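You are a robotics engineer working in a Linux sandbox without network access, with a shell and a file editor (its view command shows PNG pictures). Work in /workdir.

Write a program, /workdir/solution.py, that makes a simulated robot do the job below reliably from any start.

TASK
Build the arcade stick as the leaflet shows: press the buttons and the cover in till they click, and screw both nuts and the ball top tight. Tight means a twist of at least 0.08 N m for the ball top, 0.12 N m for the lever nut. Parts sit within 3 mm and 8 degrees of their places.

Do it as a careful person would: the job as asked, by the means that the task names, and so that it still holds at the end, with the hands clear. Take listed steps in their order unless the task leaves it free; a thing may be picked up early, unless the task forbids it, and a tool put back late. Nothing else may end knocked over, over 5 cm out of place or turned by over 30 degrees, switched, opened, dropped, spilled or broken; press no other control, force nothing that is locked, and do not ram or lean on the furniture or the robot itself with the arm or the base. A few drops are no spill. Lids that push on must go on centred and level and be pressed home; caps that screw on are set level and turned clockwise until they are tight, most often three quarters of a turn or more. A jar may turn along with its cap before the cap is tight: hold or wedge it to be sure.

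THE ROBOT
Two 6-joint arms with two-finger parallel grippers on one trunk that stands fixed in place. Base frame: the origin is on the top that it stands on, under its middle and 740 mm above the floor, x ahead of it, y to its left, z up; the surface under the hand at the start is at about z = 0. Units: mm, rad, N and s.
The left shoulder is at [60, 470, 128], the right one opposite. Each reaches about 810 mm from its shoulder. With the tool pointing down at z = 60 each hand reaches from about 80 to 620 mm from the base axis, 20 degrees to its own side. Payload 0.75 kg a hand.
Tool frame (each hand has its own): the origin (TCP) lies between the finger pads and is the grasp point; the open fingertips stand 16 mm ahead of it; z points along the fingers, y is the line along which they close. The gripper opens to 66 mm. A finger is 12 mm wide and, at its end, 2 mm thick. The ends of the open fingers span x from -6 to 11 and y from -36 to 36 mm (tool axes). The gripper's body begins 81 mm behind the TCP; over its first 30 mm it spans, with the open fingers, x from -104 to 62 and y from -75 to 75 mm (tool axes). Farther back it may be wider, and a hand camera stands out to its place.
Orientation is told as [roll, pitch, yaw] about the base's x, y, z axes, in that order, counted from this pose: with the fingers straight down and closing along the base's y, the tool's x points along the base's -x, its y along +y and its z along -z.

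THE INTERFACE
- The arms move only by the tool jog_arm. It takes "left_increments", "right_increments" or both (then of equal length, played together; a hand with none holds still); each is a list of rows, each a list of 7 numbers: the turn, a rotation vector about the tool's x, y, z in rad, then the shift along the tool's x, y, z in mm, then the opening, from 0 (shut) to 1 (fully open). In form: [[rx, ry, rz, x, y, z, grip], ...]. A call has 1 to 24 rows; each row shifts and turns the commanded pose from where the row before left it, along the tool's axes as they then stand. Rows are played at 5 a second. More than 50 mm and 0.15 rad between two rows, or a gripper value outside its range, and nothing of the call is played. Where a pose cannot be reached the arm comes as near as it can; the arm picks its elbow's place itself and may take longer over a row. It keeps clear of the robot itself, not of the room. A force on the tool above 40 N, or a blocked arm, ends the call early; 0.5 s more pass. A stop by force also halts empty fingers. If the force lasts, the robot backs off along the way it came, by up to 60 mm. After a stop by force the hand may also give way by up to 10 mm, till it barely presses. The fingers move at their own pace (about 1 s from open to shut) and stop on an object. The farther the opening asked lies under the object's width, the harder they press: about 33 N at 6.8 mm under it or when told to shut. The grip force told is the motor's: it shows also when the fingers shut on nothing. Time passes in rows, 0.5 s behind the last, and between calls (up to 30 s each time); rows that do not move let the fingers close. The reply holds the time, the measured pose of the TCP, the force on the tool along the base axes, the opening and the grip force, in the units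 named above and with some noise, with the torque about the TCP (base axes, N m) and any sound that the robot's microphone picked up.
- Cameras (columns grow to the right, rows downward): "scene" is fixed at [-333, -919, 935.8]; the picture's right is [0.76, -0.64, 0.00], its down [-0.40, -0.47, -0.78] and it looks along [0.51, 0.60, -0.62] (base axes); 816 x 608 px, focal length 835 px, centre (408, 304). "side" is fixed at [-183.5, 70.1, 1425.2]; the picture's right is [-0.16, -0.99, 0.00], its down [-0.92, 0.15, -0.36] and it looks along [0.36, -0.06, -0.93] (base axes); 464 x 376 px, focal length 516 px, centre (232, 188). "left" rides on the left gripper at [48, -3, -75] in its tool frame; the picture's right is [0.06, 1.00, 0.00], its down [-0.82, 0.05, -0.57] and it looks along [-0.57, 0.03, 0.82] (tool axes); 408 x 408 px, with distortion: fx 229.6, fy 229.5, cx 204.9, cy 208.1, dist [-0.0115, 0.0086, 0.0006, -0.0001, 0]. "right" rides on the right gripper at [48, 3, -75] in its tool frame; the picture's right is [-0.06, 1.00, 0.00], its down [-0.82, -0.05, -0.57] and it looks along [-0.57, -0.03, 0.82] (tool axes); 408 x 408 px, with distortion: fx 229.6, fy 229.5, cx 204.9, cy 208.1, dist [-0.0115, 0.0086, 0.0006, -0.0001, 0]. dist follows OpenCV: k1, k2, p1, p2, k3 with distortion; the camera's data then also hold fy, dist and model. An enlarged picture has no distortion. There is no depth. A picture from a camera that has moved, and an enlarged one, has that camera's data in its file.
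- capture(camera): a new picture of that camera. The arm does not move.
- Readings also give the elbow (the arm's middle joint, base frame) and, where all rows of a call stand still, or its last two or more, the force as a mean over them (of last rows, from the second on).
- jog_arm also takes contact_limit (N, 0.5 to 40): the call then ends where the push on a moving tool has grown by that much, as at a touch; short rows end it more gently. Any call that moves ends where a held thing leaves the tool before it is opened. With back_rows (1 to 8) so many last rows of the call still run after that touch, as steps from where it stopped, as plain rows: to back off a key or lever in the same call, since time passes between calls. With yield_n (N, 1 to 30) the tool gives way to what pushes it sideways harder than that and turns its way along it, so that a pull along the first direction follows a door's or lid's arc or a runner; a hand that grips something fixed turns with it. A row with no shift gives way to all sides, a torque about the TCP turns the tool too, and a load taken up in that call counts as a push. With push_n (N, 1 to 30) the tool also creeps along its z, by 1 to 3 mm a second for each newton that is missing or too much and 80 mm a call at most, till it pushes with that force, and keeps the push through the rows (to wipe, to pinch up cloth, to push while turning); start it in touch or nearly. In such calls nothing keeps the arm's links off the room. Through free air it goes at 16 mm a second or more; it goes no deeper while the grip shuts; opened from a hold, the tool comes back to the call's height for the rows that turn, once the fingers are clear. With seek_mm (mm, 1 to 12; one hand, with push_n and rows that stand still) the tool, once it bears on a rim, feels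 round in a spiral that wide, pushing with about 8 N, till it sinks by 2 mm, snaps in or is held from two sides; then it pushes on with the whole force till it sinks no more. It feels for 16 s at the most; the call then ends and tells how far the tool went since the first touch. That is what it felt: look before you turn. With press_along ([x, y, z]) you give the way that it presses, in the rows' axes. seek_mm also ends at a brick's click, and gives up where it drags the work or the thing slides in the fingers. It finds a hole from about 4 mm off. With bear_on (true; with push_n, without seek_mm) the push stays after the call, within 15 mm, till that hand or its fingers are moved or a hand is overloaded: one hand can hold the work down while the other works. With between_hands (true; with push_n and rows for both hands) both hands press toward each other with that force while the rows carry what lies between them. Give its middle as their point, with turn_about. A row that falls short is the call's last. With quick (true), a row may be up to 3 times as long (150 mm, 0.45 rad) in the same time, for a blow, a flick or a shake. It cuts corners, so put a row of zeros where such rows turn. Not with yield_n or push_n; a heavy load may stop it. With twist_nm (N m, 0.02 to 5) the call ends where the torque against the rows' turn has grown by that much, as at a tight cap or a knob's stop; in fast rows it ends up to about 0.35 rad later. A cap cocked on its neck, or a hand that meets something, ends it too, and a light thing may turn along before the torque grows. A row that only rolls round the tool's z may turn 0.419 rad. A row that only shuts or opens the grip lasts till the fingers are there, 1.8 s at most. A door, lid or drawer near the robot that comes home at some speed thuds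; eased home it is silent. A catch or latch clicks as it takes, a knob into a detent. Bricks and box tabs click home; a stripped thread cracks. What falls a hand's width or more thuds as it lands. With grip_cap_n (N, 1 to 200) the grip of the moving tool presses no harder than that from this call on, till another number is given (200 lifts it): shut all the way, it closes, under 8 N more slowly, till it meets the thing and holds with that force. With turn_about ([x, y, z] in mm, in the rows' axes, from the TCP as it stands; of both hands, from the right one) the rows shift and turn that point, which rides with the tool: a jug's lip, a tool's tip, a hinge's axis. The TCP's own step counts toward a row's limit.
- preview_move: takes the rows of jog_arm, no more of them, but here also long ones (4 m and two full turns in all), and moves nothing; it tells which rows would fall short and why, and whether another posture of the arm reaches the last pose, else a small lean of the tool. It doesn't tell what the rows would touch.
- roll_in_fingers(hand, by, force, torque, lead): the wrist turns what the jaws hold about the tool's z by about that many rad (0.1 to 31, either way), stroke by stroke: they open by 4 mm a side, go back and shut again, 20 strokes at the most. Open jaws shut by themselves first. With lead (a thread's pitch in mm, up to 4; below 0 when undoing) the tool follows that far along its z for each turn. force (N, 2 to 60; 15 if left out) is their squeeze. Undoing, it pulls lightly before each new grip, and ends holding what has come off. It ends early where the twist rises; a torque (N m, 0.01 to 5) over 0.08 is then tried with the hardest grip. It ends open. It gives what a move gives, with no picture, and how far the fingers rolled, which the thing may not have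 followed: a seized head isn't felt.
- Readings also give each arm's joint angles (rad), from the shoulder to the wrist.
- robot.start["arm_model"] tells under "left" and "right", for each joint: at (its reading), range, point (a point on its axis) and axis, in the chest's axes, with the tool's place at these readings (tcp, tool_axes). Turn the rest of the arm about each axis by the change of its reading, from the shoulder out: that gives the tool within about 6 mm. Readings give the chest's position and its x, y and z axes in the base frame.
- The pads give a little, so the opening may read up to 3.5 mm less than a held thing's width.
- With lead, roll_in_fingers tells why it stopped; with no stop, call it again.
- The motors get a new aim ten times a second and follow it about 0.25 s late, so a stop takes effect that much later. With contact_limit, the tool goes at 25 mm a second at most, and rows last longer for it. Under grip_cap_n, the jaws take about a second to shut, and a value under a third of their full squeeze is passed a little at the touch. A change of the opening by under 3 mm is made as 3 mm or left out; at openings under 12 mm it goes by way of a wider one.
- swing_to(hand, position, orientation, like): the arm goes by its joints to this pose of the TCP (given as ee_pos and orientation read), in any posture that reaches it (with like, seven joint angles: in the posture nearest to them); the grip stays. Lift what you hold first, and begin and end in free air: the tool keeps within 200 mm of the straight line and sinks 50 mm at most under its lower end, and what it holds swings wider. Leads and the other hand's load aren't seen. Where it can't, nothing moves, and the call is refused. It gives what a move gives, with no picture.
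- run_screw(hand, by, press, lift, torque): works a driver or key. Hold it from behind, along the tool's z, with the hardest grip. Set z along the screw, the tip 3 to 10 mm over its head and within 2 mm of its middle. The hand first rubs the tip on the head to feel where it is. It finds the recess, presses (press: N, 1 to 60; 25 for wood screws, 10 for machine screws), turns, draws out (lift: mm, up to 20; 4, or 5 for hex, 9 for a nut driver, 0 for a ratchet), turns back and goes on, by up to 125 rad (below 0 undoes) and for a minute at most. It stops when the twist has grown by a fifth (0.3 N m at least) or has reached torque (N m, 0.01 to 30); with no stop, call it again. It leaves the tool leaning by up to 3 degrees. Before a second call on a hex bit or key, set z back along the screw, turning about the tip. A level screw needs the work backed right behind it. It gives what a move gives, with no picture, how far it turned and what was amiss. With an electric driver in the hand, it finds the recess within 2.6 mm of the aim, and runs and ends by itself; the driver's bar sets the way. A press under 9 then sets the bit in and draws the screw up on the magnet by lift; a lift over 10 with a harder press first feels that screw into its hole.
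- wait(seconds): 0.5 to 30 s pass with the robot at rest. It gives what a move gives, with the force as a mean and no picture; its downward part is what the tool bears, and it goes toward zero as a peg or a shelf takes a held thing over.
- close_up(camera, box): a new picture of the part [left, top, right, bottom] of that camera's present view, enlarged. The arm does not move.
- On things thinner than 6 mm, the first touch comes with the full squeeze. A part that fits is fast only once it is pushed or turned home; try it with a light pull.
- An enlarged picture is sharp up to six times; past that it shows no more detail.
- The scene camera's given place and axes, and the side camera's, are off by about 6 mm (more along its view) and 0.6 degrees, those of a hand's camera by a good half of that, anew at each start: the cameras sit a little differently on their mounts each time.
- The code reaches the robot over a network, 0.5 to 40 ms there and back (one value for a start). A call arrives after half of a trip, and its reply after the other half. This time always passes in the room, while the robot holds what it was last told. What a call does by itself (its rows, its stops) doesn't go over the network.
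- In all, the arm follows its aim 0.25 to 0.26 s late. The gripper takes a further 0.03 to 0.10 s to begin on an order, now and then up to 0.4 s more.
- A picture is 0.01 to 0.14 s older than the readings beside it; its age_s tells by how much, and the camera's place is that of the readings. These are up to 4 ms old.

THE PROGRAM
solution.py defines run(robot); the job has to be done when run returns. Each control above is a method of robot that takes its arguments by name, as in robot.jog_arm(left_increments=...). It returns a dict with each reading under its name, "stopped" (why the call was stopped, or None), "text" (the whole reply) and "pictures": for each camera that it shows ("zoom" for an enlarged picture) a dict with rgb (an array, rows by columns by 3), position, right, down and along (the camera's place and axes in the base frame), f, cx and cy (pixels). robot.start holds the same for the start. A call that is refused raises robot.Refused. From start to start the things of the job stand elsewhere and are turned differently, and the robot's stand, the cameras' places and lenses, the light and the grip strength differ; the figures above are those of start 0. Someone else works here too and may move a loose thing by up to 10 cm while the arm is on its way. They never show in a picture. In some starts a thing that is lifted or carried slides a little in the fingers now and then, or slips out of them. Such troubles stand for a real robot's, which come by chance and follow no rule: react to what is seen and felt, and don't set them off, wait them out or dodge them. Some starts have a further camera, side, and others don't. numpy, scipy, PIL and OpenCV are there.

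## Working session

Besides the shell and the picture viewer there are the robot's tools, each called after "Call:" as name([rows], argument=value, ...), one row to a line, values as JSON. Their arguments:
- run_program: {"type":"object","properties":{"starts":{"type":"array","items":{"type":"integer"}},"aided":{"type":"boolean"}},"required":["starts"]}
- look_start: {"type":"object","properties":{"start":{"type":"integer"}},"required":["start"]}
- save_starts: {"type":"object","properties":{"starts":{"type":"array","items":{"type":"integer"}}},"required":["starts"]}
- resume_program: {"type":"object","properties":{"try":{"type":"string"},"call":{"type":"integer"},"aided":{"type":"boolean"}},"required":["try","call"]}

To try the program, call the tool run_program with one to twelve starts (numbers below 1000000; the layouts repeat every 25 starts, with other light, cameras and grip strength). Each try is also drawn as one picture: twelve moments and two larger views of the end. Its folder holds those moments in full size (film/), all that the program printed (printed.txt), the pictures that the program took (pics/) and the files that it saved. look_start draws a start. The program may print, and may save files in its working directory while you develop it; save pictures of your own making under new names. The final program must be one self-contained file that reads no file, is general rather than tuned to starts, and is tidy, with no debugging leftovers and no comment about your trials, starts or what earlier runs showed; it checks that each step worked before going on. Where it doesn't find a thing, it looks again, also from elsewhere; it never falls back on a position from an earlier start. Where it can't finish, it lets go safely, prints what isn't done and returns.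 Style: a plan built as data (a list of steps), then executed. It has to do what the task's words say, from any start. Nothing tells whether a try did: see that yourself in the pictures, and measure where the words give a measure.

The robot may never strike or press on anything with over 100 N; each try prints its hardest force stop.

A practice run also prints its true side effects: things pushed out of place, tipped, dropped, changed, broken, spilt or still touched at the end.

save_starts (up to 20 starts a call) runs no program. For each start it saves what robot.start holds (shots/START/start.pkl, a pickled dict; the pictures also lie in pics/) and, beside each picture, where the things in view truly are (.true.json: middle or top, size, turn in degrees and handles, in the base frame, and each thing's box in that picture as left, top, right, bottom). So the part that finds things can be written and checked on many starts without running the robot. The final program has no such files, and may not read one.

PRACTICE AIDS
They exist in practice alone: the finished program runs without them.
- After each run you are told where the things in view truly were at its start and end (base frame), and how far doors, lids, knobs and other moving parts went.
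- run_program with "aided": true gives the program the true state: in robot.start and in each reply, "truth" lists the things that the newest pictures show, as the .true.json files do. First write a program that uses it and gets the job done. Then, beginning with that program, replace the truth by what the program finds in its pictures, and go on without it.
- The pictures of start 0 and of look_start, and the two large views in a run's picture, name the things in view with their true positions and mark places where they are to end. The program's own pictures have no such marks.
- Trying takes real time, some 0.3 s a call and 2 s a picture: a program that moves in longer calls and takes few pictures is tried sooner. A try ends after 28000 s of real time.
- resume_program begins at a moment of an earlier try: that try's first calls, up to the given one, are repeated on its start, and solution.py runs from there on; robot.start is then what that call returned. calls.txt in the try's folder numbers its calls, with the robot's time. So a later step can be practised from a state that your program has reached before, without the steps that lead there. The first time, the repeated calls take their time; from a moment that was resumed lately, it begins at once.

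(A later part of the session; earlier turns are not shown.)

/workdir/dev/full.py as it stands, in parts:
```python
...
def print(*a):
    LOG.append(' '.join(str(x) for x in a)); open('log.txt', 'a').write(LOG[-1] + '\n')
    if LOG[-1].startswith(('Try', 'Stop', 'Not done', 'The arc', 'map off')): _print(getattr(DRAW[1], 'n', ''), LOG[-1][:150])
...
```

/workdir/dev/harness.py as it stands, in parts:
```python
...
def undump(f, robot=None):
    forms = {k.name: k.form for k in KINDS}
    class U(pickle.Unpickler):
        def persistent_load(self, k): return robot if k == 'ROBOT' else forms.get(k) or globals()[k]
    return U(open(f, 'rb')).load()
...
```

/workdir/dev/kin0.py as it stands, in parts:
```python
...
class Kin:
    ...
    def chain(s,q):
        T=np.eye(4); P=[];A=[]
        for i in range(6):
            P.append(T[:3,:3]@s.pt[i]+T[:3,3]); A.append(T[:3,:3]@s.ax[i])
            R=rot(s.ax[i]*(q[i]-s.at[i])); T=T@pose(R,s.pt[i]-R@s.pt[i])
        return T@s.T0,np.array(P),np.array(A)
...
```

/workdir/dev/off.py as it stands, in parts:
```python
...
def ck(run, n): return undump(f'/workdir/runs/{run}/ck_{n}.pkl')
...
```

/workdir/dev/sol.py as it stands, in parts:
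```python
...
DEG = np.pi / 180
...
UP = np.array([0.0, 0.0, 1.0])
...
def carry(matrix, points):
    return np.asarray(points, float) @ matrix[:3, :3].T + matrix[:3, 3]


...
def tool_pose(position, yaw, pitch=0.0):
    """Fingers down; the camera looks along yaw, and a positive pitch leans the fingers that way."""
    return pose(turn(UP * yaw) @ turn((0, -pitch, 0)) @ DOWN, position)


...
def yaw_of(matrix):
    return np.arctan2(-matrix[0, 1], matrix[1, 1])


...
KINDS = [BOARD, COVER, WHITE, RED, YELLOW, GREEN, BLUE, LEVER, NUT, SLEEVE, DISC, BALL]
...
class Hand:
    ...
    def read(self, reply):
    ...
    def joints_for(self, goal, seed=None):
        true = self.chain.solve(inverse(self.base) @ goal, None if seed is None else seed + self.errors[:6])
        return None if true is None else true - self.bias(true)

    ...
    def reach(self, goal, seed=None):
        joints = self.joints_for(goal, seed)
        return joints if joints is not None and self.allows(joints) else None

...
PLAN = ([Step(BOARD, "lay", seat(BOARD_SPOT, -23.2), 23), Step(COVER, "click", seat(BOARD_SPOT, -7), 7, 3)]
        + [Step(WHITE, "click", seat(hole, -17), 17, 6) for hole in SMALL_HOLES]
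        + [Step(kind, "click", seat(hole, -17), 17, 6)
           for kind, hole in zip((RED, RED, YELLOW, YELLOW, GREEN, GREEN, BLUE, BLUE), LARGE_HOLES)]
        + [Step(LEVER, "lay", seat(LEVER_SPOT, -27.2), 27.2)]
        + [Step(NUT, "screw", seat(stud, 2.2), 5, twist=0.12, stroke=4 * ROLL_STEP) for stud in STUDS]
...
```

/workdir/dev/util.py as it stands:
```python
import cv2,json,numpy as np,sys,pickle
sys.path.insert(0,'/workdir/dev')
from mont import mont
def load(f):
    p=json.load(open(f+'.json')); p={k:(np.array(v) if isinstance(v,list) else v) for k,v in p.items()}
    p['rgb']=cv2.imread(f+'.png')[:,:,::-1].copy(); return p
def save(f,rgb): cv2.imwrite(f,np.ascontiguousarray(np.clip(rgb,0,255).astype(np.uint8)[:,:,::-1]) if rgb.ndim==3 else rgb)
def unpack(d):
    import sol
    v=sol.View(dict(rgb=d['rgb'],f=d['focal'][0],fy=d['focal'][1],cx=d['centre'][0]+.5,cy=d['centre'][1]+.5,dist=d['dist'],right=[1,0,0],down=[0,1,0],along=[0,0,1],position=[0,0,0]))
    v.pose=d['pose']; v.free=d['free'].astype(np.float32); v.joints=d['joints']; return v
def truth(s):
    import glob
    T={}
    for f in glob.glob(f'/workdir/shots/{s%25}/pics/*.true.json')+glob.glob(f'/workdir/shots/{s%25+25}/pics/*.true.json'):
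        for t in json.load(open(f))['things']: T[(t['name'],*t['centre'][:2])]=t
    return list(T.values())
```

```bash
cd /workdir; cat dev/drop.py dev/r2.py dev/guard.py dev/full.py dev/harness.py dev/dbg.py dev/ev.py dev/off.py dev/build.sh
```

```text
RNG = np.random.default_rng()
TO_DROP = []
_hover = Fitter.hover
def _drop_hover(job, hand, step):
    if step in [s for s in TO_DROP if s is step]:
        TO_DROP[:] = [s for s in TO_DROP if s is not step]
        goal = raised(job.room.case @ job.seating(hand, step, hand.held.pose)[1], step.entry + 30) @ inverse(hand.held.pose)
        t = RNG.uniform(0, 0.8); here = hand.pose
        p = here[:3, 3] * (1 - t) + goal[:3, 3] * t; p[2] = max(p[2], 60 + job.room.top(p) + step.kind.form.grip.height, 100 if abs(p[1]) < 240 else 0) + RNG.uniform(0, 30)
        for _ in range(30):
            j = hand.reach(tool_pose(p, yaw_of(here) + RNG.uniform(-.5, .5), RNG.uniform(-.3, .3) if step.kind is BALL else RNG.choice([-1, 1]) * RNG.uniform(.3, .9)))
            if j is not None and job.gap(hand, [j], hand.width, hand.held) > 8: job.travel(hand, j); break
        print('Try DROP', step.kind.name, 'at', hand.pose[:3, 3], lean_of(hand.pose) / DEG)
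        hand.set_opening(66)
    return _hover(job, hand, step)
Step.__eq__ = lambda a, b: a is b
Fitter.hover = _drop_hover
def drop_steps(job, ks, drops):
    TO_DROP[:] = [PLAN[k] for k in drops]
    for k in ks:
        try: job.carry_out(PLAN[k])
        except Defeat as d:
            print('Stopped', d)
            with suppress(Trouble):
                if job.busy.held: job.put_down(job.busy, job.busy)
_choices = Fitter.choices
def _only_last(job, step):
    last = job.room.parts(step.kind)[-1]
    return (g for g in _choices(job, step) if g.thing is last or step in TO_DROP)
Fitter.choices = _only_last

def run(robot):
    job = Job(Counter(robot)); job.calibrate(); job.survey(); upgrade(job); checkpoint(job, 'surveyed')
    group = int(abs(robot.start['left_ee_pos'][1] * 10) + abs(robot.start['right_ee_pos'][0] * 10) + RNG.integers(2)) % 2
    ks = [0, 1, 2, int(RNG.choice([5, 7])), int(RNG.choice([9, 11]))] if group else [13, 14, 16, 17, 18]
    drop_steps(job, ks, ks)
    job.withdraw()

_dev_run = run
def run(robot):
    try: _dev_run(robot)
    except Exception as e:
        open('log.txt', 'a').write(traceback.format_exc()); _print('CRASH', repr(e)[:200])
_run = run
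_carry = Job.carry_out
def _step(job, step):
    k = PLAN.index(step) if False else [s is step for s in PLAN].index(True)
    if k == 0:
        DRAW[:] = True, job.hands[0].robot
        n = [t.kind for t in job.room.loose]
        print('map off:', {kind.name: n.count(kind) for kind in KINDS if n.count(kind) != kind.count})
        checkpoint(job, 'surveyed')
    print(f'== step {k} {step.kind.name}'); t = time.time()
    _carry(job, step)
    checkpoint(job, f'step {k} done, {time.time() - t:.0f} s real, clock {job.busy.reply["clock"]}')
Job.carry_out = _step
_print = print
LOG = []
def print(*a):
    LOG.append(' '.join(str(x) for x in a)); open('log.txt', 'a').write(LOG[-1] + '\n')
    if LOG[-1].startswith(('Try', 'Stop', 'Not done', 'The arc', 'map off')): _print(getattr(DRAW[1], 'n', ''), LOG[-1][:150])
def run(robot):
    _run(Counter(robot))
_recover = Job.recover
def _rec(job, *a):
    checkpoint(job, 'trouble'); _recover(job, *a)
Job.recover = _rec


import pickle, time, os, sys, traceback
np.set_printoptions(precision=2, suppress=True, linewidth=200)
class Counter:
    def __init__(self, robot, n=0):
        self._r, self.n, self.start, self.Refused = robot, n, robot.start, getattr(robot, 'Refused', Exception)
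        self.trace = open('trace.txt', 'w')
    def __getattr__(self, name):
        f = getattr(self._r, name)
        def call(**k):
            self.n += 1
            t0 = time.time(); r = f(**k); dt = time.time() - t0; gap = t0 - self.__dict__.get('last', t0); self.last = time.time()
            self.trace.write(f'[{gap:.1f}+{dt:.1f}s c={r.get("clock")}] ')
            if name == 'preview_move':
                self.trace.write(f"{self.n} {name} {r['text'][:150]!r}\n")
            elif name not in ('capture', 'close_up'):
                side = k.get('hand') or ('left' if 'left_increments' in k else 'right')
                t = r.get('text', '')
                extra = [l for l in t.split('\n') if l and not l.startswith(('left_', 'right_', 'clock', 'chest'))]
                self.trace.write(f"{self.n} {name} {side} rows={len(k.get(side + '_increments', []))} p={r[side + '_ee_pos']} F={r[side + '_force']} w={r[side + '_width']} g={r[side + '_finger_force']} stop={r['stopped']} {extra}\n")
            else:
                self.trace.write(f"{self.n} {name} {k}\n")
            self.trace.flush()
            return r
        return call
def _names():
    return {id(v): k for k, v in globals().items() if isinstance(v, (Kind, Form)) or (isinstance(v, type) and v.__module__ == Kind.__module__)} | {id(k.form): k.name for k in KINDS}
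def dump(obj, f):
    names = _names()
    class P(pickle.Pickler):
        def persistent_id(self, o): return 'ROBOT' if isinstance(o, Counter) else names.get(id(o))
    with open(f, 'wb') as o: P(o).dump(obj)
def undump(f, robot=None):
    forms = {k.name: k.form for k in KINDS}
    class U(pickle.Unpickler):
        def persistent_load(self, k): return robot if k == 'ROBOT' else forms.get(k) or globals()[k]
    return U(open(f, 'rb')).load()
def checkpoint(job, label=''):
    robot = job.hands[0].robot
    for h in job.hands: h.reply = {k: v for k, v in h.reply.items() if k != 'pictures'}
    dump(job, f'ck_{robot.n}.pkl'); label and print(f'[ck {robot.n}] {label}')
def restore(robot, name, n):
    robot = Counter(robot, n)
    return undump(f'/workdir/runs/{name}/ck_{n}.pkl', robot)
def overlay(view, items, name):
    s = 2
    im = cv2.resize(view.rgb[:, :, ::-1], None, fx=s, fy=s, interpolation=cv2.INTER_CUBIC)
    for rows, seen in items:
        for p in (view.pixels(carry(seen, rows[:, :3])) + .5) * s - .5:
            cv2.circle(im, (int(p[0] + .5), int(p[1] + .5)), 1, (255, 0, 255), -1)
    cv2.imwrite(name + '.jpg', im)

_fit_edges = fit_edges
DRAW = [False, 0]
PENDING = {}
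def fit_edges(view, edges, prior, sigma, reaches, start=None):
    fit = _fit_edges(view, edges, prior, sigma, reaches, start)
    if DRAW[0] and sys._getframe(2).f_code.co_name not in ('detect', 'fit_together'):
        if not hasattr(view, 'name'): view.name = f'o{DRAW[1].n:04d}'
        if fit.share > getattr(view, 'best', -1):
            view.best = fit.share; PENDING[view.name] = view, [(edges(fit.seen), fit.seen)]
    return fit
def flush():
    for name, (view, items) in PENDING.items(): overlay(view, items, name)
    PENDING.clear()
_checkpoint = checkpoint
def checkpoint(job, label=''):
    flush(); _checkpoint(job, label)
def upgrade(job, draw=True):
    job.__class__ = Job
    for h in job.hands: h.jaws = getattr(h, 'jaws', getattr(h, 'grip', 1.0))
    job.room.tones = getattr(job.room, 'tones', {})
    DRAW[:] = draw, job.hands[0].robot
    return job
def note(*words):
    if words[0] == 'lag': return open('lag.txt', 'a').write(' '.join(str(w) for w in (getattr(DRAW[1], "n", ""), *words)) + '\n')
    print(f'{getattr(DRAW[1], "n", "")}  ', *[round(float(w), 2) if isinstance(w, (float, np.floating)) else w for w in words])
def steps(job, ks):
    for k in ks:
        print(f'== step {k} {PLAN[k].kind.name}'); t = time.time()
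        job.carry_out(PLAN[k])
        checkpoint(job, f'step {k} done, {time.time() - t:.0f} s real, clock {job.busy.reply["clock"]}')
def light(view):
    v = copy(view); v.free = v.free.astype(np.uint8); del v.smooth, v.tones; return v
def heavy(v):
    v.free = v.free.astype(np.float32); v.smooth = cv2.GaussianBlur(v.rgb.astype(np.float32), (0, 0), 0.6) + 20; v.tones = np.log(v.smooth) @ TONES; return v
_locate = locate
def locate(views, form, place, bodies):
    t = time.time(); score, found = _locate(views, form, place, bodies)
    if DRAW[0]:
        dump(([light(v) for v in views], form, place, bodies, found), f'ex_{DRAW[1].n}.pkl'); ims = []
        for v in views:
            seen = inverse(v.pose) @ found; overlay(v, [(showing_edges(v, form, seen, in_frame(v.pose, bodies)), seen)], '_t'); ims.append(cv2.resize(cv2.imread('_t.jpg'), (500, 500), interpolation=cv2.INTER_AREA))
        cv2.imwrite(f'x{DRAW[1].n:04d}.jpg', np.hstack(ims)); note('  locate time', time.time() - t)
    return score, found
_follow_up = Finder.follow_up
def _fu(job, views, kind, near, tried):
    if DRAW[0]: dump(([light(v) for v in views], kind, near, job.room), f'fu_{DRAW[1].n}.pkl'); cv2.imwrite(f'f{DRAW[1].n:04d}.jpg', views[0].rgb[:, :, ::-1])
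    return _follow_up(job, views, kind, near, tried)
Finder.follow_up = _fu
import sys,re
for run in sys.argv[1:]:
    print('##',run)
    for l in open(f'/workdir/runs/{run}/log.txt'):
        if re.search(r'DROP|Trying|Stopped|examined|hand over|grasp |Error|hole|shove|done|leads',l):
            l=re.sub(r'np.float64|array','',l); l=re.sub(r'(\d)\.\d+(?=[ \],])',lambda m:m[0] if m[0].startswith('0.') and 'examined' in l and '[' not in l[m.start():] else m[1],l); print('  ',re.sub(r' +',' ',l).strip()[:150])
# offline access to checkpoints and pictures of a dev run
import sys, glob, json; sys.path.insert(0, '/workdir/dev')
exec(open('/workdir/dev/sol.py').read()); exec(open('/workdir/dev/harness.py').read())
from util import load, mont
def ck(run, n): return undump(f'/workdir/runs/{run}/ck_{n}.pkl')
def pics(run): return sorted(glob.glob(f'/workdir/runs/{run}/pics/*.png'), key=lambda f: int(f.split('/')[-1].split('_')[0]))
def pic_of(run, n):
    "the picture taken at harness call n (full runs)"
    calls = [l.split('] ', 1)[1].split()[:2] for l in open(f'/workdir/runs/{run}/trace.txt')]
    ns = [int(a) for a, b in calls if b in ('capture', 'close_up')]
    fs = [f for f in pics(run) if not f.split('/')[-1].startswith('000')]
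    return load(fs[len(fs) - len(ns) + ns.index(n)][:-4])
def drawn(view, items):
    overlay(view, items, '/workdir/v/_o'); return cv2.imread('/workdir/v/_o.jpg')
def vw(job, run, n, side, width=None):
    h=job.hands[side]; p=pic_of(run,n); h.joints=h.chain.solve(View(p).told@inverse(h.told_mount),h.joints)
    if width is None:
        import re
        for l in open(f'/workdir/runs/{run}/trace.txt'):
            w=l.split('] ',1)[1].split()
            if int(w[0])>n: break
            if w[2]==h.side: width=float(re.search(r' w=([\d.]+)',l)[1])
    h.width=width; return h.view_of(p)
def judged(view, rows, seen, reach=1.2, s=2):
    im = cv2.resize(view.rgb[:, :, ::-1], None, fx=s, fy=s, interpolation=cv2.INTER_CUBIC)
    px,nr=edge_pixels(view,rows,seen); off,tr=find_edges(view,px,nr,rows[:,6:],reach)
    for p,o,t in zip((px+.5)*s-.5,off,tr):
        cv2.circle(im,(int(p[0]+.5),int(p[1]+.5)),2,(0,255,0) if t>.15 and abs(o)<reach/2 else (0,0,255) if t>.15 else (255,128,0),-1)
    return im
#!/bin/bash
# usage: dev/build.sh [extra files appended]
cd /workdir; cat src/*.py "$@" > solution.py; cat src/*.py > dev/sol.py; python3 -m py_compile solution.py && wc -l solution.py
```

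```bash
cd /workdir; grep -n "coloured\|examined\|DROP" runs/040_start*/log.txt | cut -c1-200
```

```text
runs/040_start100/log.txt:12:Try DROP encoder board at [457.5  186.91 120.16] 20.3587260707602
runs/040_start100/log.txt:18:107   examined encoder board [434.19 186.94  14.  ] [442.65 185.43  20.05] 0.82 18.44
runs/040_start100/log.txt:19:107     coloured [0.01 0.24 0.74]
runs/040_start100/log.txt:98:198   examined encoder board [ 95.88 220.11  18.84] [ 92.62 221.72   7.57] 0.88 0.15
runs/040_start100/log.txt:99:198     coloured [0.02 0.37 0.87]
runs/040_start101/log.txt:12:Try DROP encoder board at [306.99 200.44 121.25] 17.81481471428593
runs/040_start101/log.txt:18:104   examined encoder board [314.54 201.55  11.7 ] [313.56 202.63  17.18] 0.81 7.84
runs/040_start101/log.txt:19:104     coloured [0.01 0.09 0.38]
runs/040_start101/log.txt:47:Try DROP cover at [276.81 151.89 102.36] 49.762929031111895
runs/040_start101/log.txt:53:149   examined cover [281.33 228.1    9.5 ] [281.47 228.92   8.96] 0.82 0.71
runs/040_start101/log.txt:54:149     coloured [0.87 0.91 0.96]
runs/040_start101/log.txt:89:Try DROP white button at [ 288.73 -201.41  107.17] 40.23457500863486
runs/040_start101/log.txt:95:206   examined white button [ 227.14 -265.7    17.55] [ 227.33 -265.08   17.62] 0.66 0.09
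runs/040_start101/log.txt:96:206     coloured [0.41 0.83 0.97]
runs/040_start101/log.txt:105:224   examined white button [ 297.82 -263.71   17.55] [ 297.23 -263.59   17.58] 0.65 0.03
runs/040_start101/log.txt:106:224     coloured [0.65 0.92 0.98]
runs/040_start101/log.txt:136:Try DROP red button at [ 269.78 -243.35  109.95] 27.935351014575318
runs/040_start101/log.txt:142:275   examined red button [ 236.77 -215.61   14.  ] [ 236.51 -223.24   19.19] 0.73 82.57
runs/040_start101/log.txt:143:275     coloured [0.41 0.68 0.89]
runs/040_start101/log.txt:178:Try DROP blue button at [ 362.85 -277.84  103.72] 20.991157233457866
runs/040_start102/log.txt:12:Try DROP encoder board at [513.74 322.54  85.76] 17.829384136975005
runs/040_start102/log.txt:18:105   examined encoder board [517.55 312.09   7.7 ] [517.65 313.08   7.76] 0.84 0.27
runs/040_start102/log.txt:19:105     coloured [0.07 0.54 0.91]
runs/040_start104/log.txt:12:Try DROP encoder board at [307.97 170.28 118.37] 43.180809891901404
runs/040_start104/log.txt:18:104   examined encoder board [301.77 179.31  14.  ] [304.22 168.81  18.87] 0.76 18.92
runs/040_start104/log.txt:19:104     coloured [0.   0.01 0.24]
runs/040_start104/log.txt:25:160   examined encoder board [303.25 176.96  14.  ] [304.35 168.76  18.82] 0.72 18.82
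runs/040_start104/log.txt:26:160     coloured [0.   0.02 0.23]
runs/040_start104/log.txt:30:212   examined encoder board [309.03 175.65  14.  ] [304.21 168.48  18.78] 0.78 18.87
runs/040_start104/log.txt:31:212     coloured [0.   0.01 0.22]
runs/040_start107/log.txt:12:Try DROP encoder board at [315.41 189.38 118.92] 28.766754087884355
runs/040_start107/log.txt:18:104   examined encoder board [330.56 185.63  11.7 ] [328.01 189.4   18.3 ] 0.82 8.69
runs/040_start107/log.txt:19:104     coloured [0.01 0.18 0.54]
runs/040_start107/log.txt:55:Try DROP cover at [250.51 202.23 111.65] 39.49910491861323
runs/040_start107/log.txt:61:154   examined cover [235.12 270.37   9.5 ] [235.67 270.5   10.83] 0.85 3.16
runs/040_start107/log.txt:62:154     coloured [0.13 0.94 0.98]
runs/040_start108/log.txt:12:Try DROP encoder board at [355.89 177.74 109.99] 37.6157093341027
runs/040_start108/log.txt:18:106   examined encoder board [403.44 161.65   7.7 ] [400.86 164.41  18.91] 0.87 15.38
runs/040_start108/log.txt:19:106     coloured [0.01 0.08 0.57]
runs/040_start108/log.txt:82:Try DROP cover at [304.78 125.16 131.55] 19.991802900890004
runs/040_start108/log.txt:88:185   examined cover [306.85 223.7    9.5 ] [306.5  224.18  12.91] 0.84 171.51
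runs/040_start108/log.txt:89:185     coloured [0.73 0.84 0.88]
runs/040_start108/log.txt:142:Try DROP white button at [ 321.93 -121.12  150.73] 29.652816652162716
runs/040_start108/log.txt:148:257   examined white button [ 463.25 -161.68   13.85] [ 478.2  -157.95   -0.29] 0.37 20.35
runs/040_start108/log.txt:151:264   examined white button [393.11  21.37  13.85] [388.11  21.99  12.91] 0.73 82.47
runs/040_start108/log.txt:152:264     coloured [0.   0.02 0.29]
runs/040_start108/log.txt:156:274   examined white button [467.99 -21.96  13.85] [479.84 -29.85  16.52] 0.13 97.3
runs/040_start108/log.txt:160:283   examined white button [ 205.3  -224.18   13.85] [ 209.7  -216.48    5.49] 0.1 132.06
runs/040_start111/log.txt:12:Try DROP encoder board at [277.87 269.26  94.9 ] 40.46142956561547
runs/040_start111/log.txt:18:107   examined encoder board [222.84 248.19  14.  ] [230.51 245.98  17.88] 0.82 8.48
runs/040_start111/log.txt:19:107     coloured [0.01 0.1  0.56]
```

```bash
cd /workdir; cat runs/040_start108/log.txt | cut -c1-170 | tail -70; cat src/b_vision.py | sed -n 1,110p
```

```text
187     raw [-0.35 -0.07 -1.21 -1.66  0.28  0.01] 214 260
189     raw [-0.74  0.09 -0.02  0.15  0.17  0.08] 173 182
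194   width 42.0 [-0.59  0.35 -0.24] [0.8, -1.5, 2.7]
195     tipped  [-0.29 -0.23  0.97 -0.85 -0.63  0.07] 129 135
195     in hand [-0.67 -0.06  0.85 -0.02 -0.01  0.08] 127 132 w 42.0
195   held [22.04  0.06 10.68]
196   hand over left 6.65 7.31 40.0 140.02 [0.78 0.32 1.85 1.76 1.38 0.9 ] [ 1.38 -0.23  1.81 -0.39  0.76 -2.63]
203     raw [-0.27  0.08  2.92  0.28  0.7   0.45] 174 305
205     raw [ 0.2   0.23 -0.21  0.04 -0.09 -0.07] 190 305
207   width 48.6 [0.53 1.04 0.57] [-1.7, -5.1, 0.1]
211     tipped  [-0.57 -0.57  3.23 -0.06  7.61  0.22] 146 224
211     in hand [-1.87 -1.91  0.26  0.02 -0.01  0.45] 149 246 w 48.6
211   held [10.27 -1.91 18.44]
214     tipped  [-0.54  1.97 -2.45 -0.27 -1.21 -0.51] 175 252
214     in hand [-0.53  1.5  -1.69  0.04 -0.01  0.17] 165 250 w 48.6
214   held [11.76 -0.47 19.38]
215     case [ 0.03  0.19 -0.57] [ 0.03  0.04 -0.1 ] 159 183
217     case [ 0.12  0.23 -0.61] [-0.01  0.05  0.04] 118 125
217   off [-1.49  0.39  3.12]
219     case [ 0.06 -0.1  -0.46] [0.01 0.07 0.05] 118 128
219   off [-0.62 -0.96  2.17]
221     case [-0.12 -0.03 -0.34] [-0.04  0.05  0.01] 114 126
221   off [ 0.27 -0.51  2.39]
222   down 3.0 [0.17 0.07 4.74] [-1.6, -4.2, 6.8]
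Trying again: the right hand cannot reach there
[ck 224] trouble
Trying again: the right hand cannot reach there
[ck 225] trouble
Trying again: the right hand cannot reach there
[ck 226] trouble
Trying again: the right hand cannot reach there
[ck 227] trouble
Trying again: the right hand cannot reach there
[ck 228] trouble
Trying again: the right hand cannot reach there
[ck 229] trouble
Trying again: the right hand cannot reach there
[ck 230] trouble
Trying again: the right hand cannot reach there
[ck 231] trouble
Trying again: the right hand cannot reach there
[ck 232] trouble
Stopped the cover could not be fitted
== step 2 white button
233   grasp right [ 283.15 -248.46    4.  ] 0.63 39.7 0.0 True
235     raw [-0.01 -0.03 -0.21  0.08 -0.18 -0.  ] 316 574
237     raw [ 0.31  0.37 -0.07  0.23 -0.29  0.  ] 321 575
241   width 25.9 [ 0.89 -0.12 -0.15] [-1.0, -0.9, 0.3]
242     tipped  [ 0.4   0.34  0.35  0.48 -0.39 -0.  ] 265 468
242     in hand [ 0.36  0.28  0.27  0.05 -0.03 -0.  ] 254 468 w 25.9
242   held [ 3.56 -0.06 28.56]
Try DROP white button at [ 321.93 -121.12  150.73] 29.652816652162716
Trying again: the white button has slipped out
[ck 245] trouble
248   leads [] [array([393.11,  21.37,  13.85]), array([ 463.25, -161.68,   13.85])]
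257     located [(-328, np.float64(0.04), 128), (-350, np.float64(-0.02), 125), (-102, np.float64(0.1), 123), (-413, np.float64(0.04), 78), (-181, np.float64(0.2), 102), 
257     locate time 9.5
257   examined white button [ 463.25 -161.68   13.85] [ 478.2  -157.95   -0.29] 0.37 20.35
264     located [(-73, np.float64(0.27), 162), (-103, np.float64(0.25), 159), (-305, np.float64(0.03), 154), (556, np.float64(0.73), 82), (493, np.float64(0.69), 83), (-3
264     locate time 11.11
264   examined white button [393.11  21.37  13.85] [388.11  21.99  12.91] 0.73 82.47
264     coloured [0.   0.02 0.29]
268   leads [] [array([390.29,  18.51,  13.85]), array([467.99, -21.96,  13.85])]
274     located [(-282, np.float64(0.15), 133), (-215, np.float64(0.13), 129), (-396, np.float64(0.08), 133), (-182, np.float64(0.11), 66), (-387, np.float64(0.07), 80), 
274     locate time 10.02
274   examined white button [467.99 -21.96  13.85] [479.84 -29.85  16.52] 0.13 97.3
276   leads [] [array([394.29,  17.39,  13.85]), array([ 205.3 , -224.18,   13.85])]
283     located [(-410, np.float64(0.06), 132), (-189, np.float64(0.1), 132), (-384, np.float64(0.03), 133), (-194, np.float64(0.02), 101), (-206, np.float64(0.11), 99), 
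283     locate time 11.43
283   examined white button [ 205.3  -224.18   13.85] [ 209.7  -216.48    5.49] 0.1 132.06


# ---------------------------------------------------------------- pictures

TONES = np.float32([[1 / 3, 2, -1], [1 / 3, 0, 2], [1 / 3, -2, -1]])    # lightness, warmth and greenness


class View:
    """A picture, its lens, and the pose of its camera."""

    def __init__(self, picture):
        self.rgb = picture["rgb"]
        self.focal = np.array([picture["f"], picture.get("fy", picture["f"])])
        self.centre = np.array([picture["cx"], picture["cy"]]) - 0.5
        self.dist = np.array(picture.get("dist", np.zeros(5)), float)
        self.told = from_axes([picture["right"], picture["down"], picture["along"]], picture["position"])
        self.pose = self.told
        self.joints = None
        self.free = np.ones(self.rgb.shape[:2], np.float32)
        self.smooth = cv2.GaussianBlur(self.rgb.astype(np.float32), (0, 0), 0.6) + 20
        self.tones = np.log(self.smooth) @ TONES

    def pixels(self, points):
        """Where points given in the camera's frame show."""
        flat = points[..., :2] / np.maximum(points[..., 2:], 1)
        x, y = flat[..., :1], flat[..., 1:]
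        r2 = np.minimum(x * x + y * y, 3)
        k1, k2, p1, p2, k3 = self.dist
        skew = np.concatenate([2 * p1 * x * y + p2 * (r2 + 2 * x * x), p1 * (r2 + 2 * y * y) + 2 * p2 * x * y], -1)
        return (flat * (1 + r2 * (k1 + r2 * (k2 + r2 * k3))) + skew) * self.focal + self.centre

    def sample(self, image, pixels, border=cv2.BORDER_REPLICATE):
        grid = np.atleast_3d(pixels.astype(np.float32)).reshape(len(pixels), -1, 2)
        values = cv2.remap(image, grid, None, cv2.INTER_LINEAR, borderMode=border)
        return values.reshape(pixels.shape[:-1] + image.shape[2:])

    def shows(self, points):
        """Which points of the camera's frame are in the picture and not behind the fingers."""
        return (points[..., 2] > 20) & (self.sample(self.free, self.pixels(points), cv2.BORDER_CONSTANT) > 0.99)

    def cover(self, polygon, margin):
        corners = np.round(np.clip(self.pixels(polygon), -4000, 4000)).astype(np.int32)
        cv2.fillPoly(self.free, [corners], 0)
        cv2.polylines(self.free, [corners], True, 0, max(1, int(2 * margin)))


@dataclass
class Fit:
    """A model's pose in the camera's frame, with how well its edges were found."""
    seen: np.ndarray
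    weight: np.ndarray
    matched: int
    tried: int

    @property
    def share(self):
        return self.matched / max(self.tried, 1)

    def certainty(self, shift_floor, turn_floor, scale):
        """The matrix that measures a small change of the pose in spreads, none less than the floors."""
        floor = np.diag(np.repeat([shift_floor, turn_floor], 3) ** 2)
        doubt = np.linalg.inv(self.weight + np.diag([1e-3] * 3 + [10] * 3)) * scale ** 2 + floor
        return np.linalg.cholesky(np.linalg.inv(doubt)).T


def edge_pixels(view, rows, seen):
    """Where rows of point and tangent show, with the normals of their edges in the picture."""
    pixels = view.pixels(carry(seen, rows[:, :3]))
    along = unit(view.pixels(carry(seen, rows[:, :3] + 0.1 * rows[:, 3:6])) - pixels)
    return pixels, along[:, ::-1] * (-1, 1)


def find_edges(view, pixels, normals, contrast, reach):
    """The likeliest edge along each normal: its offset and how far it is to be trusted."""
    offsets = np.arange(-int(4 * reach) - 3, int(4 * reach) + 4) * 0.5
    colours = view.sample(view.smooth, pixels[:, None] + offsets[:, None] * normals[:, None])
    tones = colours / colours.mean(1, keepdims=True) @ TONES
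    change, offsets = tones[:, 2:] - tones[:, :-2], offsets[1:-1]
    strength = np.where(contrast.any(1)[:, None], np.maximum((change * contrast[:, None]).sum(2), 0), length(change))
    peak = (strength[:, 1:-1] >= strength[:, :-2]) & (strength[:, 1:-1] > strength[:, 2:])
    score = (np.minimum(strength, 0.25 + 0.1 * strength) * np.exp(-0.5 * (offsets / reach) ** 2))[:, 1:-1] * peak
    row, best = np.arange(len(pixels)), score.argmax(1)
    before, top, after = (strength[row, best + k] for k in range(3))
    fine = 0.25 * np.clip((before - after) / (before - 2 * top + after - 1e-9), -1, 1)
    return offsets[best + 1] + fine, peak[row, best] * np.clip((top - 0.02) / 0.1, 0, 1)


def fit_edges(view, edges, prior, sigma, reaches, start=None):
    """Moves a model onto the picture's edges.

    edges(seen) gives rows of point, tangent and expected contrast in the model's frame; prior is the
    expected pose in the camera's frame, sigma its spread, and reaches are the search widths in pixels.
    """
    seen = prior if start is None else start
    stiffness = np.diag(1 / np.array(sigma, float) ** 2)
    rows = None
    for stage, reach in enumerate(reaches):
        if stage % 2 == 0:
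            rows = edges(seen)
        if len(rows) < 6:
            return Fit(seen, np.zeros((6, 6)), 0, len(rows))
        points = rows[:, :3]
        pixels, normals = edge_pixels(view, rows, seen)
        offsets, trust = find_edges(view, pixels, normals, rows[:, 6:], reach)
        goals = pixels + offsets[:, None] * normals
        for _ in range(3):
            spots = carry(seen, points)
            miss = ((view.pixels(spots) - goals) * normals).sum(1)
            pull = normals * view.focal / spots[:, 2:]
            pull = np.c_[pull, -(pull * spots[:, :2]).sum(1) / spots[:, 2]] @ seen[:3, :3]
```

```bash
cd /workdir; sed -n '220,230p' runs/040_start108/trace.txt | cut -c1-220; cat > /tmp/a.py <<'E'
exec(open('/workdir/dev/off.py').read())
job=ck('040_start108',224)
h=job.busy
print(h.side,h.held,h.joints,h.pose, h.chain.limits)
step=PLAN[1]
for dy in range(-90,91,30):
    tool = tool_pose(carry(job.room.case @ step.seat, UP * 11) + UP * 45, yaw_of(h.pose)+dy*DEG)
    print(dy,h.joints_for(tool,h.joints),h.reach(tool,h.joints))
E
python3 /tmp/a.py; cat runs/040_start100/log.txt | cut -c1-150 | sed -n 18,100p
```

```text
[0.0+1.9s c=403.7] 220 jog_arm right rows=6 p=[332.5, 66.9, 70.6] F=[-2.1, -2.2, 0.9] w=48.6 g=33.3 stop=None ["right joints allow a turn about the tool's z of: [3.84, -2.094]"]
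[0.0+0.4s c=None] 221 capture {'camera': 'right'}
[0.0+2.5s c=405.7] 222 jog_arm right rows=6 p=[332.7, 66.4, 65.4] F=[-1.6, -4.2, 6.8] w=48.6 g=33.2 stop=None ["right joints allow a turn about the tool's z of: [4.014, -2.094]"]
[0.0+2.1s c=407.8] 223 jog_arm right rows=1 p=[332.6, 66.4, 65.4] F=[-0.2, 0.4, -0.2] w=56.7 g=0.0 stop=None ["right joints allow a turn about the tool's z of: [3.84, -2.094]"]
[0.0+1.3s c=409.8] 224 jog_arm right rows=7 p=[333.2, 45.4, 87.4] F=[4.5, 4.2, -2.7] w=56.7 g=0.0 stop=None ["right joints allow a turn about the tool's z of: [4.014, -2.094]"]
[0.1+0.9s c=411.2] 225 jog_arm right rows=1 p=[333.2, 45.3, 87.4] F=[-0.3, -0.1, 1.2] w=64.8 g=0.0 stop=None ["right joints allow a turn about the tool's z of: [4.014, -2.094]"]
[0.0+0.5s c=412.0] 226 jog_arm right rows=1 p=[333.2, 45.3, 87.4] F=[-0.3, 0.1, -0.1] w=64.8 g=0.0 stop=None ["right joints allow a turn about the tool's z of: [4.014, -2.094]"]
[0.0+0.4s c=412.7] 227 jog_arm right rows=1 p=[333.3, 45.4, 87.4] F=[-0.9, -0.3, 0.1] w=64.8 g=0.1 stop=None ["right joints allow a turn about the tool's z of: [4.014, -2.094]"]
[0.0+0.5s c=413.5] 228 jog_arm right rows=1 p=[333.3, 45.4, 87.4] F=[0.4, -0.6, 0.3] w=64.8 g=0.0 stop=None ["right joints allow a turn about the tool's z of: [4.014, -2.094]"]
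[0.0+0.5s c=414.2] 229 jog_arm right rows=1 p=[333.3, 45.4, 87.4] F=[-0.7, -0.1, 0.0] w=64.8 g=0.0 stop=None ["right joints allow a turn about the tool's z of: [4.014, -2.094]"]
[0.0+0.4s c=415.0] 230 jog_arm right rows=1 p=[333.3, 45.4, 87.4] F=[-0.5, -1.2, 0.6] w=64.8 g=0.1 stop=None ["right joints allow a turn about the tool's z of: [4.014, -2.094]"]
right None [ 0.97  0.51  1.47  0.58  0.66 -0.96] [[ -0.    -1.     0.01 338.  ]
 [ -0.77   0.01   0.64  41.75]
 [ -0.64  -0.01  -0.77  91.81]
 [  0.     0.     0.     1.  ]] [[-3.05  3.05]
 [-1.82  1.22]
 [ 0.03  3.11]
 [-3.05  3.05]
 [-1.83  2.2 ]
 [-3.05  3.05]]
-90 None None
-60 None None
-30 None None
0 None None
30 None None
60 None None
90 None None
107   examined encoder board [434.19 186.94  14.  ] [442.65 185.43  20.05] 0.82 18.44
107     coloured [0.01 0.24 0.74]
107   grasp left [440.22 185.44  12.75] 25.84 23 40.0 True
111     raw [-0.15 -0.5  -0.4   0.11 -0.64 -0.48] 284 376
113     raw [-0.1   0.22  0.22 -0.45  0.34  0.04] 213 251
115   width 14.9 [-0.55 -0.77 -0.97] [2.3, 1.3, 3.9]
116     tipped  [-0.11 -0.01 -0.   -0.37 -0.16  0.09] 148 170
116     in hand [-0.08  0.01  0.08 -0.03 -0.    0.  ] 146 167 w 14.9
116   held [-4.34  0.08 19.39]
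120     tipped  [ 0.06 -0.14 -0.54 -2.15  0.12  0.1 ] 153 164
120     in hand [ 0.04 -0.14 -0.08 -0.01  0.    0.12] 143 166 w 14.7
120   held [-4.27  0.04 19.5 ]
121     case [-0.02 -0.14  0.37] [-0.04 -0.14  0.16] 356 370
123     case [ 0.29 -0.02  0.17] [-0.08 -0.   -0.06] 209 217
123   off [-0.38  0.65  2.84]
125     case [-0.07 -0.19 -0.09] [-0.04  0.03  0.01] 200 218
125   off [0.72 0.14 3.56]
127     case [ 0.03  0.04 -0.02] [-0.07 -0.01  0.01] 200 218
127   off [0.7  0.15 3.39]
128   down 15.33 [-0.53  0.81 13.56] [-1.6, 2.5, 1.0]
129   down 7.67 [-0.28  0.82  7.86] [0.9, -1.3, 1.8]
130   down 0.0 [-0.38  0.48  6.37] [-6.5, 8.0, 13.2]
133     tipped  [ 0.05 -0.02 -0.51 -2.13  0.17  0.1 ] 153 165
133     in hand [ 0.   -0.02 -0.06 -0.01  0.01  0.14] 145 166 w 14.7
133   held [-4.28  0.04 19.53]
134     case [-0.35 -0.12  0.46] [-0.04 -0.13  0.  ] 388 404
136     case [ 0.3   0.1  -0.25] [-0.06 -0.   -0.01] 219 225
136   off [-0.55  1.38  3.41]
138     case [-0.1   0.28 -0.04] [-0.05 -0.    0.02] 213 221
138   off [0.41 0.38 4.85]
139   down 15.33 [ 0.3   0.61 22.26] [1.3, 0.7, 10.6]
142     tipped  [-0.36  0.17 -0.41 -1.16  1.91 -0.19] 158 168
142     in hand [-0.36  0.17 -0.41 -1.16  1.91 -0.19] 158 168 w 14.9
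142   held [-4.62  0.39 19.64]
143     case [-0.16 -0.29  0.34] [-0.09 -0.11 -0.02] 392 409
145     case [ 0.23 -0.12 -0.01] [-0.04  0.06 -0.01] 227 232
145   off [-0.62  1.04  3.98]
147     case [ 0.06  0.1  -0.14] [-0.02 -0.    0.05] 218 225
147   off [0.24 1.04 3.41]
149     case [-0.    0.02 -0.06] [-0.04 -0.02  0.02] 219 225
149   off [0.57 0.44 3.62]
150   down 15.33 [ 0.62  0.32 16.37] [1.6, -0.3, 2.1]
151   down 7.67 [0.29 0.78 7.09] [2.7, -1.3, 2.2]
152   down 0.0 [0.48 0.83 5.31] [4.9, 0.2, 13.4]
155     tipped  [ 0.13  0.04 -0.04  0.1  -0.29 -0.09] 153 167
155     in hand [ 0.17  0.04 -0.08  0.01 -0.01 -0.21] 153 167 w 14.9
155   held [-4.68  0.24 19.65]
156     case [-0.22 -0.15  0.47] [-0.06 -0.12 -0.05] 386 397
158     case [ 0.09  0.14 -0.04] [-0.05  0.01 -0.01] 237 255
158   off [-0.3   0.89  3.69]
160     case [ 0.13  0.15 -0.12] [-0.03  0.04  0.02] 213 222
160   off [-0.12  1.01  4.73]
162     case [-0.15 -0.12  0.22] [-0.11 -0.03 -0.09] 231 242
162   off [-0.65  0.79 -0.18]
164     case [-0.08 -0.13 -0.05] [-0.08  0.02  0.04] 212 219
164   off [0.04 0.28 4.14]
165   down 15.33 [ 0.69  1.02 23.78] [3.4, 0.5, 20.1]
168     tipped  [-0.12 -0.12  0.02 -0.59  0.   -0.07] 155 169
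168     in hand [-0.11 -0.1   0.16 -0.02  0.   -0.1 ] 157 169 w 14.9
168   held [-4.54  0.34 19.64]
169     case [0.28 0.07 0.49] [-0.05 -0.12  0.04] 394 411
171     case [-0.17  0.05 -0.24] [ 0.01 -0.03  0.04] 221 227
171   off [0.03 0.41 3.66]
172   down 15.33 [ 0.26  0.37 22.13] [2.6, 0.1, 13.1]
175     tipped  [-0.31 -0.02  0.22 -0.8   1.7  -0.11] 155 168
175     in hand [-0.63 -0.01  0.39 -0.02  0.02  0.61] 140 171 w 15.1
175   held [-4.36  0.93 19.49]
176     case [0.07 0.08 0.44] [-0.05 -0.1  -0.06] 386 392
178     case [-0.05 -0.25 -0.13] [-0.02 -0.03  0.05] 219 229
178   off [0.04 0.41 3.58]
179   down 15.33 [ 0.22  2.21 12.51] [1.4, -1.2, 1.6]
180   down 7.67 [0.81 0.68 8.19] [-0.1, 2.4, 1.5]
181   down 0.0 [0.14 0.83 6.75] [3.3, 0.1, 15.9]
Trying again: the encoder board does not go onto its seat
[ck 182] trouble
187     tipped  [ 0.68 -0.22  0.21 -2.15 -1.28 -0.37] 157 171
187     in hand [ 0.86 -0.18  0.73 -0.   -0.02 -0.84] 138 167 w 14.9
187   held [-3.85  0.08 19.2 ]
198     located [(311, np.float64(0.82), 179), (259, np.float64(0.74), 179), (-113, np.float64(0.18), 164), (-188, np.float64(0.09), 81), (-178, np.fl
198     locate time 11.48
198   examined encoder board [ 95.88 220.11  18.84] [ 92.62 221.72   7.57] 0.88 0.15
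198     coloured [0.02 0.37 0.87]
```

```bash
cd /workdir; cat > /tmp/a.py <<'E'
exec(open('/workdir/dev/off.py').read())
T={}
for s in range(100,112):
    f=glob.glob(f'/workdir/runs/040_start{s}/ck_*.pkl')
    if not f: continue
    f=sorted(f,key=lambda x:int(x.split('_')[-1][:-4]))[0]
    job=undump(f)
    for k,v in job.room.tones.items(): T.setdefault(k.name,[]).append(v)
    n=[t.kind for t in job.room.loose]
    print(s,{kind.name: n.count(kind) for kind in KINDS if n.count(kind) != kind.count})
for k,v in T.items(): print(k,len(v),np.median(v,0),np.std(v,0))
E
python3 /tmp/a.py; sed -n 110,205p src/b_vision.py; cat dev/ed.py; grep -n "class Trouble" -A12 src/a_geometry.py
```

```text
100 {}
101 {}
102 {}
103 {}
104 {}
105 {'encoder board': 0, 'white button': 4, 'blue button': 1}
106 {'white button': 2}
107 {}
108 {}
109 {}
110 {}
111 {}
cover 12 [ 4.88  1.81 -0.14] [0.14 0.24 0.04]
red button 12 [ 4.64  2.22 -0.99] [0.21 0.2  0.08]
nut 12 [4.64 2.01 0.54] [0.15 0.07 0.03]
white button 12 [5.59 0.04 0.01] [0.09 0.06 0.02]
blue button 12 [ 4.91 -2.23 -0.06] [0.14 0.26 0.1 ]
green button 12 [ 4.79 -0.58  1.42] [0.19 0.19 0.29]
yellow button 12 [5.22 2.14 0.84] [0.21 0.89 0.32]
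sleeve 12 [ 4.66  2.07 -0.05] [0.11 0.22 0.05]
encoder board 11 [ 4.51 -0.56  0.89] [0.19 0.25 0.26]
lever unit 12 [5.03 0.01 0.04] [0.15 0.1  0.02]
dust disc 12 [4.15 0.03 0.02] [0.14 0.08 0.02]
ball top 12 [ 4.61  2.17 -0.93] [0.13 0.22 0.06]
            pull = np.c_[pull, -(pull * spots[:, :2]).sum(1) / spots[:, 2]] @ seen[:3, :3]
            slope = np.c_[pull, np.cross(points, pull)]
            share = trust / (1 + (3 * miss / reach) ** 2) ** 2 / max(1, reach / 2) ** 2
            weight = slope.T @ (slope * share[:, None])
            gradient = slope.T @ (share * miss) + stiffness @ twist_of(inverse(prior) @ seen)
            seen = seen @ twist(-np.linalg.solve(weight + stiffness, gradient))
    return Fit(seen, weight, int(((trust > 0.15) & (np.abs(miss) < reaches[-1] / 2)).sum()), len(rows))


def with_contrast(rows, contrast=(0.0, 0.0, 0.0)):
    return np.c_[rows, np.tile(contrast, (len(rows), 1))]


def flatten(view, seen, xs, ys):
    """The picture laid onto the plane z = 0 of a frame: its pixels, and where it is seen."""
    x, y = np.meshgrid(xs, ys)
    points = carry(seen, np.dstack([x, y, 0 * x]))
    return view.pixels(points), (view.shows(points) & (length(points) < 620)).astype(np.float32)


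# ---------------------------------------------------------------- the case

CASE_HEIGHT = 50.0
LARGE_HOLES = [(-6, -17), (-6, -58), (35, -5), (35, -46), (76, -5), (76, -46), (117, -12), (117, -53)]
SMALL_HOLES = [(35, 62), (76, 62), (117, 62)]
BOARD_POCKET = Prism(76, 44, 0, 0, 0.01, -82, 62)
LEVER_POCKET = Prism(58, 58, 0, 0, 0.01, -92, -26)
STUDS = [(-92, 14), (-92, -66)]
CASE_BODY = Prism(300, 190, -CASE_HEIGHT, 0, 12)
CASE_SOLIDS = [CASE_BODY] + [cylinder(6.1, 0, 7.4, *stud, bevel=1.05) for stud in STUDS]
OPENINGS = ([cylinder(30.4, 0, 0, *hole) for hole in LARGE_HOLES]
            + [cylinder(24.4, 0, 0, *hole) for hole in SMALL_HOLES] + [BOARD_POCKET, LEVER_POCKET])
STRIPE = [(150, 43.7), (-24.5, 43.7), (-42.8, 19), (-42.8, -58), (-60.5, -74), (-150, -74),
          (-150, -83), (-59.5, -83), (-40.5, -65), (-40.5, 18), (-23.5, 34.8), (150, 34.8)]
LIGHTER, DARKER, LESS_ORANGE = (1.0, 0.0, 0.0), (-1.0, 0.0, 0.0), (-0.4, -0.9, 0.0)
STRIPE_EDGES = [((148, 43.7), (-22, 43.7), DARKER), ((-22, 34.6), (148, 34.6), LESS_ORANGE),
                ((-61, -74), (-148, -74), DARKER), ((-148, -83.1), (-61, -83.1), LESS_ORANGE),
                ((-40.5, -56), (-40.5, 17), DARKER), ((-42.8, 17), (-42.8, -56), DARKER)]
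CASE_EDGES = np.vstack([with_contrast(shape.rim(0, 2.5)) for shape in OPENINGS + [CASE_BODY]]
                       + [with_contrast(stroke((*a, 0), (*b, 0), 2.5), tone) for a, b, tone in STRIPE_EDGES])


def band_pass(image, known):
    def mean(width):
        return cv2.GaussianBlur(image * known, (0, 0), width) / (cv2.GaussianBlur(known, (0, 0), width) + 1e-3)
    return (mean(1) - mean(6)) * known


def case_pattern():
    """How warm the colours of the case's top are, in cells of 2 mm."""
    x, y = np.meshgrid(np.arange(-149.5, 150), np.arange(-94.5, 95))
    warmth = (distance_to(OPENINGS, np.dstack([x, y, 0 * x])) <= 0).astype(np.float32)
    cv2.fillPoly(warmth, [np.round(np.array(STRIPE) + (149.5, 94.5)).astype(np.int32)], 3)
    warmth = cv2.resize(warmth, None, fx=0.5, fy=0.5, interpolation=cv2.INTER_AREA)
    return band_pass(warmth, np.ones_like(warmth))


def search_case(view, seen, reach, yaws):
    """Rough poses of the case near an expected one, the best match first."""
    pattern = case_pattern()
    found = []
    for yaw in yaws:
        for scale in (-0.06, 0.0, 0.06):
            trial = seen @ level(0, 0, scale * inverse(seen)[2, 3], yaw)
            pixels, known = flatten(view, trial, np.arange(-149.0 - reach, 150 + reach, 2),
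                                    np.arange(-94.0 - reach, 95 + reach, 2))
            warmth = np.clip(band_pass(view.sample(view.tones, pixels)[..., 1], known), -0.5, 0.5)
            energy = ((cv2.matchTemplate(warmth ** 2, np.ones_like(pattern), cv2.TM_CCORR) + 5)
                      * (cv2.matchTemplate(known, pattern ** 2, cv2.TM_CCORR) + 50))
            _, score, _, (i, j) = cv2.minMaxLoc(cv2.matchTemplate(warmth, pattern, cv2.TM_CCORR) / np.sqrt(energy))
            found.append((score, trial @ shift(2 * i - reach, 2 * j - reach, 0)))
    return [trial for _, trial in sorted(found, key=lambda entry: -entry[0])]


def unhidden(rows, eye, covers):
    """The rows whose points no cover hides; covers are pairs of a pose and solids."""
    for place, solids in covers:
        into = inverse(place)
        points = carry(into, rows[:, :3])
        near = np.flatnonzero(distance_to(solids, points) < 70)
        rows = np.delete(rows, near[hidden(solids, carry(into, eye), points[near])], 0)
    return rows


def fit_case(view, prior, sigma, reaches, fitted, covers=()):
    """Fits the case with the parts on it; covers are what else hides it, in its frame."""
    eye = inverse(prior)[:3, 3]
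    rows = [CASE_EDGES] + [with_contrast(stud.edges(eye, 1.5)) for stud in CASE_SOLIDS[1:]]
    for thing in fitted:
        own = thing.kind.form.edges(carry(inverse(thing.pose), eye), 4)
        own = np.c_[carry(thing.pose, own[:, :3]), own[:, 3:] @ thing.pose[:3, :3].T]
        rows.append(with_contrast(own[own[:, 2] > 0.5]))
    rows = np.vstack(rows)
    covers = [(np.eye(4), CASE_SOLIDS[1:]), *covers] + [(thing.pose, thing.kind.form.solids) for thing in fitted]
    rows = unhidden(rows[view.shows(carry(prior, rows[:, :3]))], eye, covers)
    return fit_edges(view, lambda seen: rows[view.shows(carry(seen, rows[:, :3]))], prior, sigma, reaches)
def sub(p,a,b):
    p='/workdir/src/'+p; s=open(p).read(); assert s.count(a)>=1,(p,a); open(p,'w').write(s.replace(a,b))
def between(p,a,b,new):
    p='/workdir/src/'+p; s=open(p).read(); i=s.index(a); j=s.index(b,i) if b else len(s); open(p,'w').write(s[:i]+new+s[j:])
24:class Trouble(Exception):
25-    """A step did not work out."""
26-
27-
28-class CaseLost(Trouble):
29-    """The case does not show where it is expected."""
30-
31-
32-class Defeat(Exception):
33-    """A step cannot be done."""
34-
35-
36-# ---------------------------------------------------------------- poses
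```

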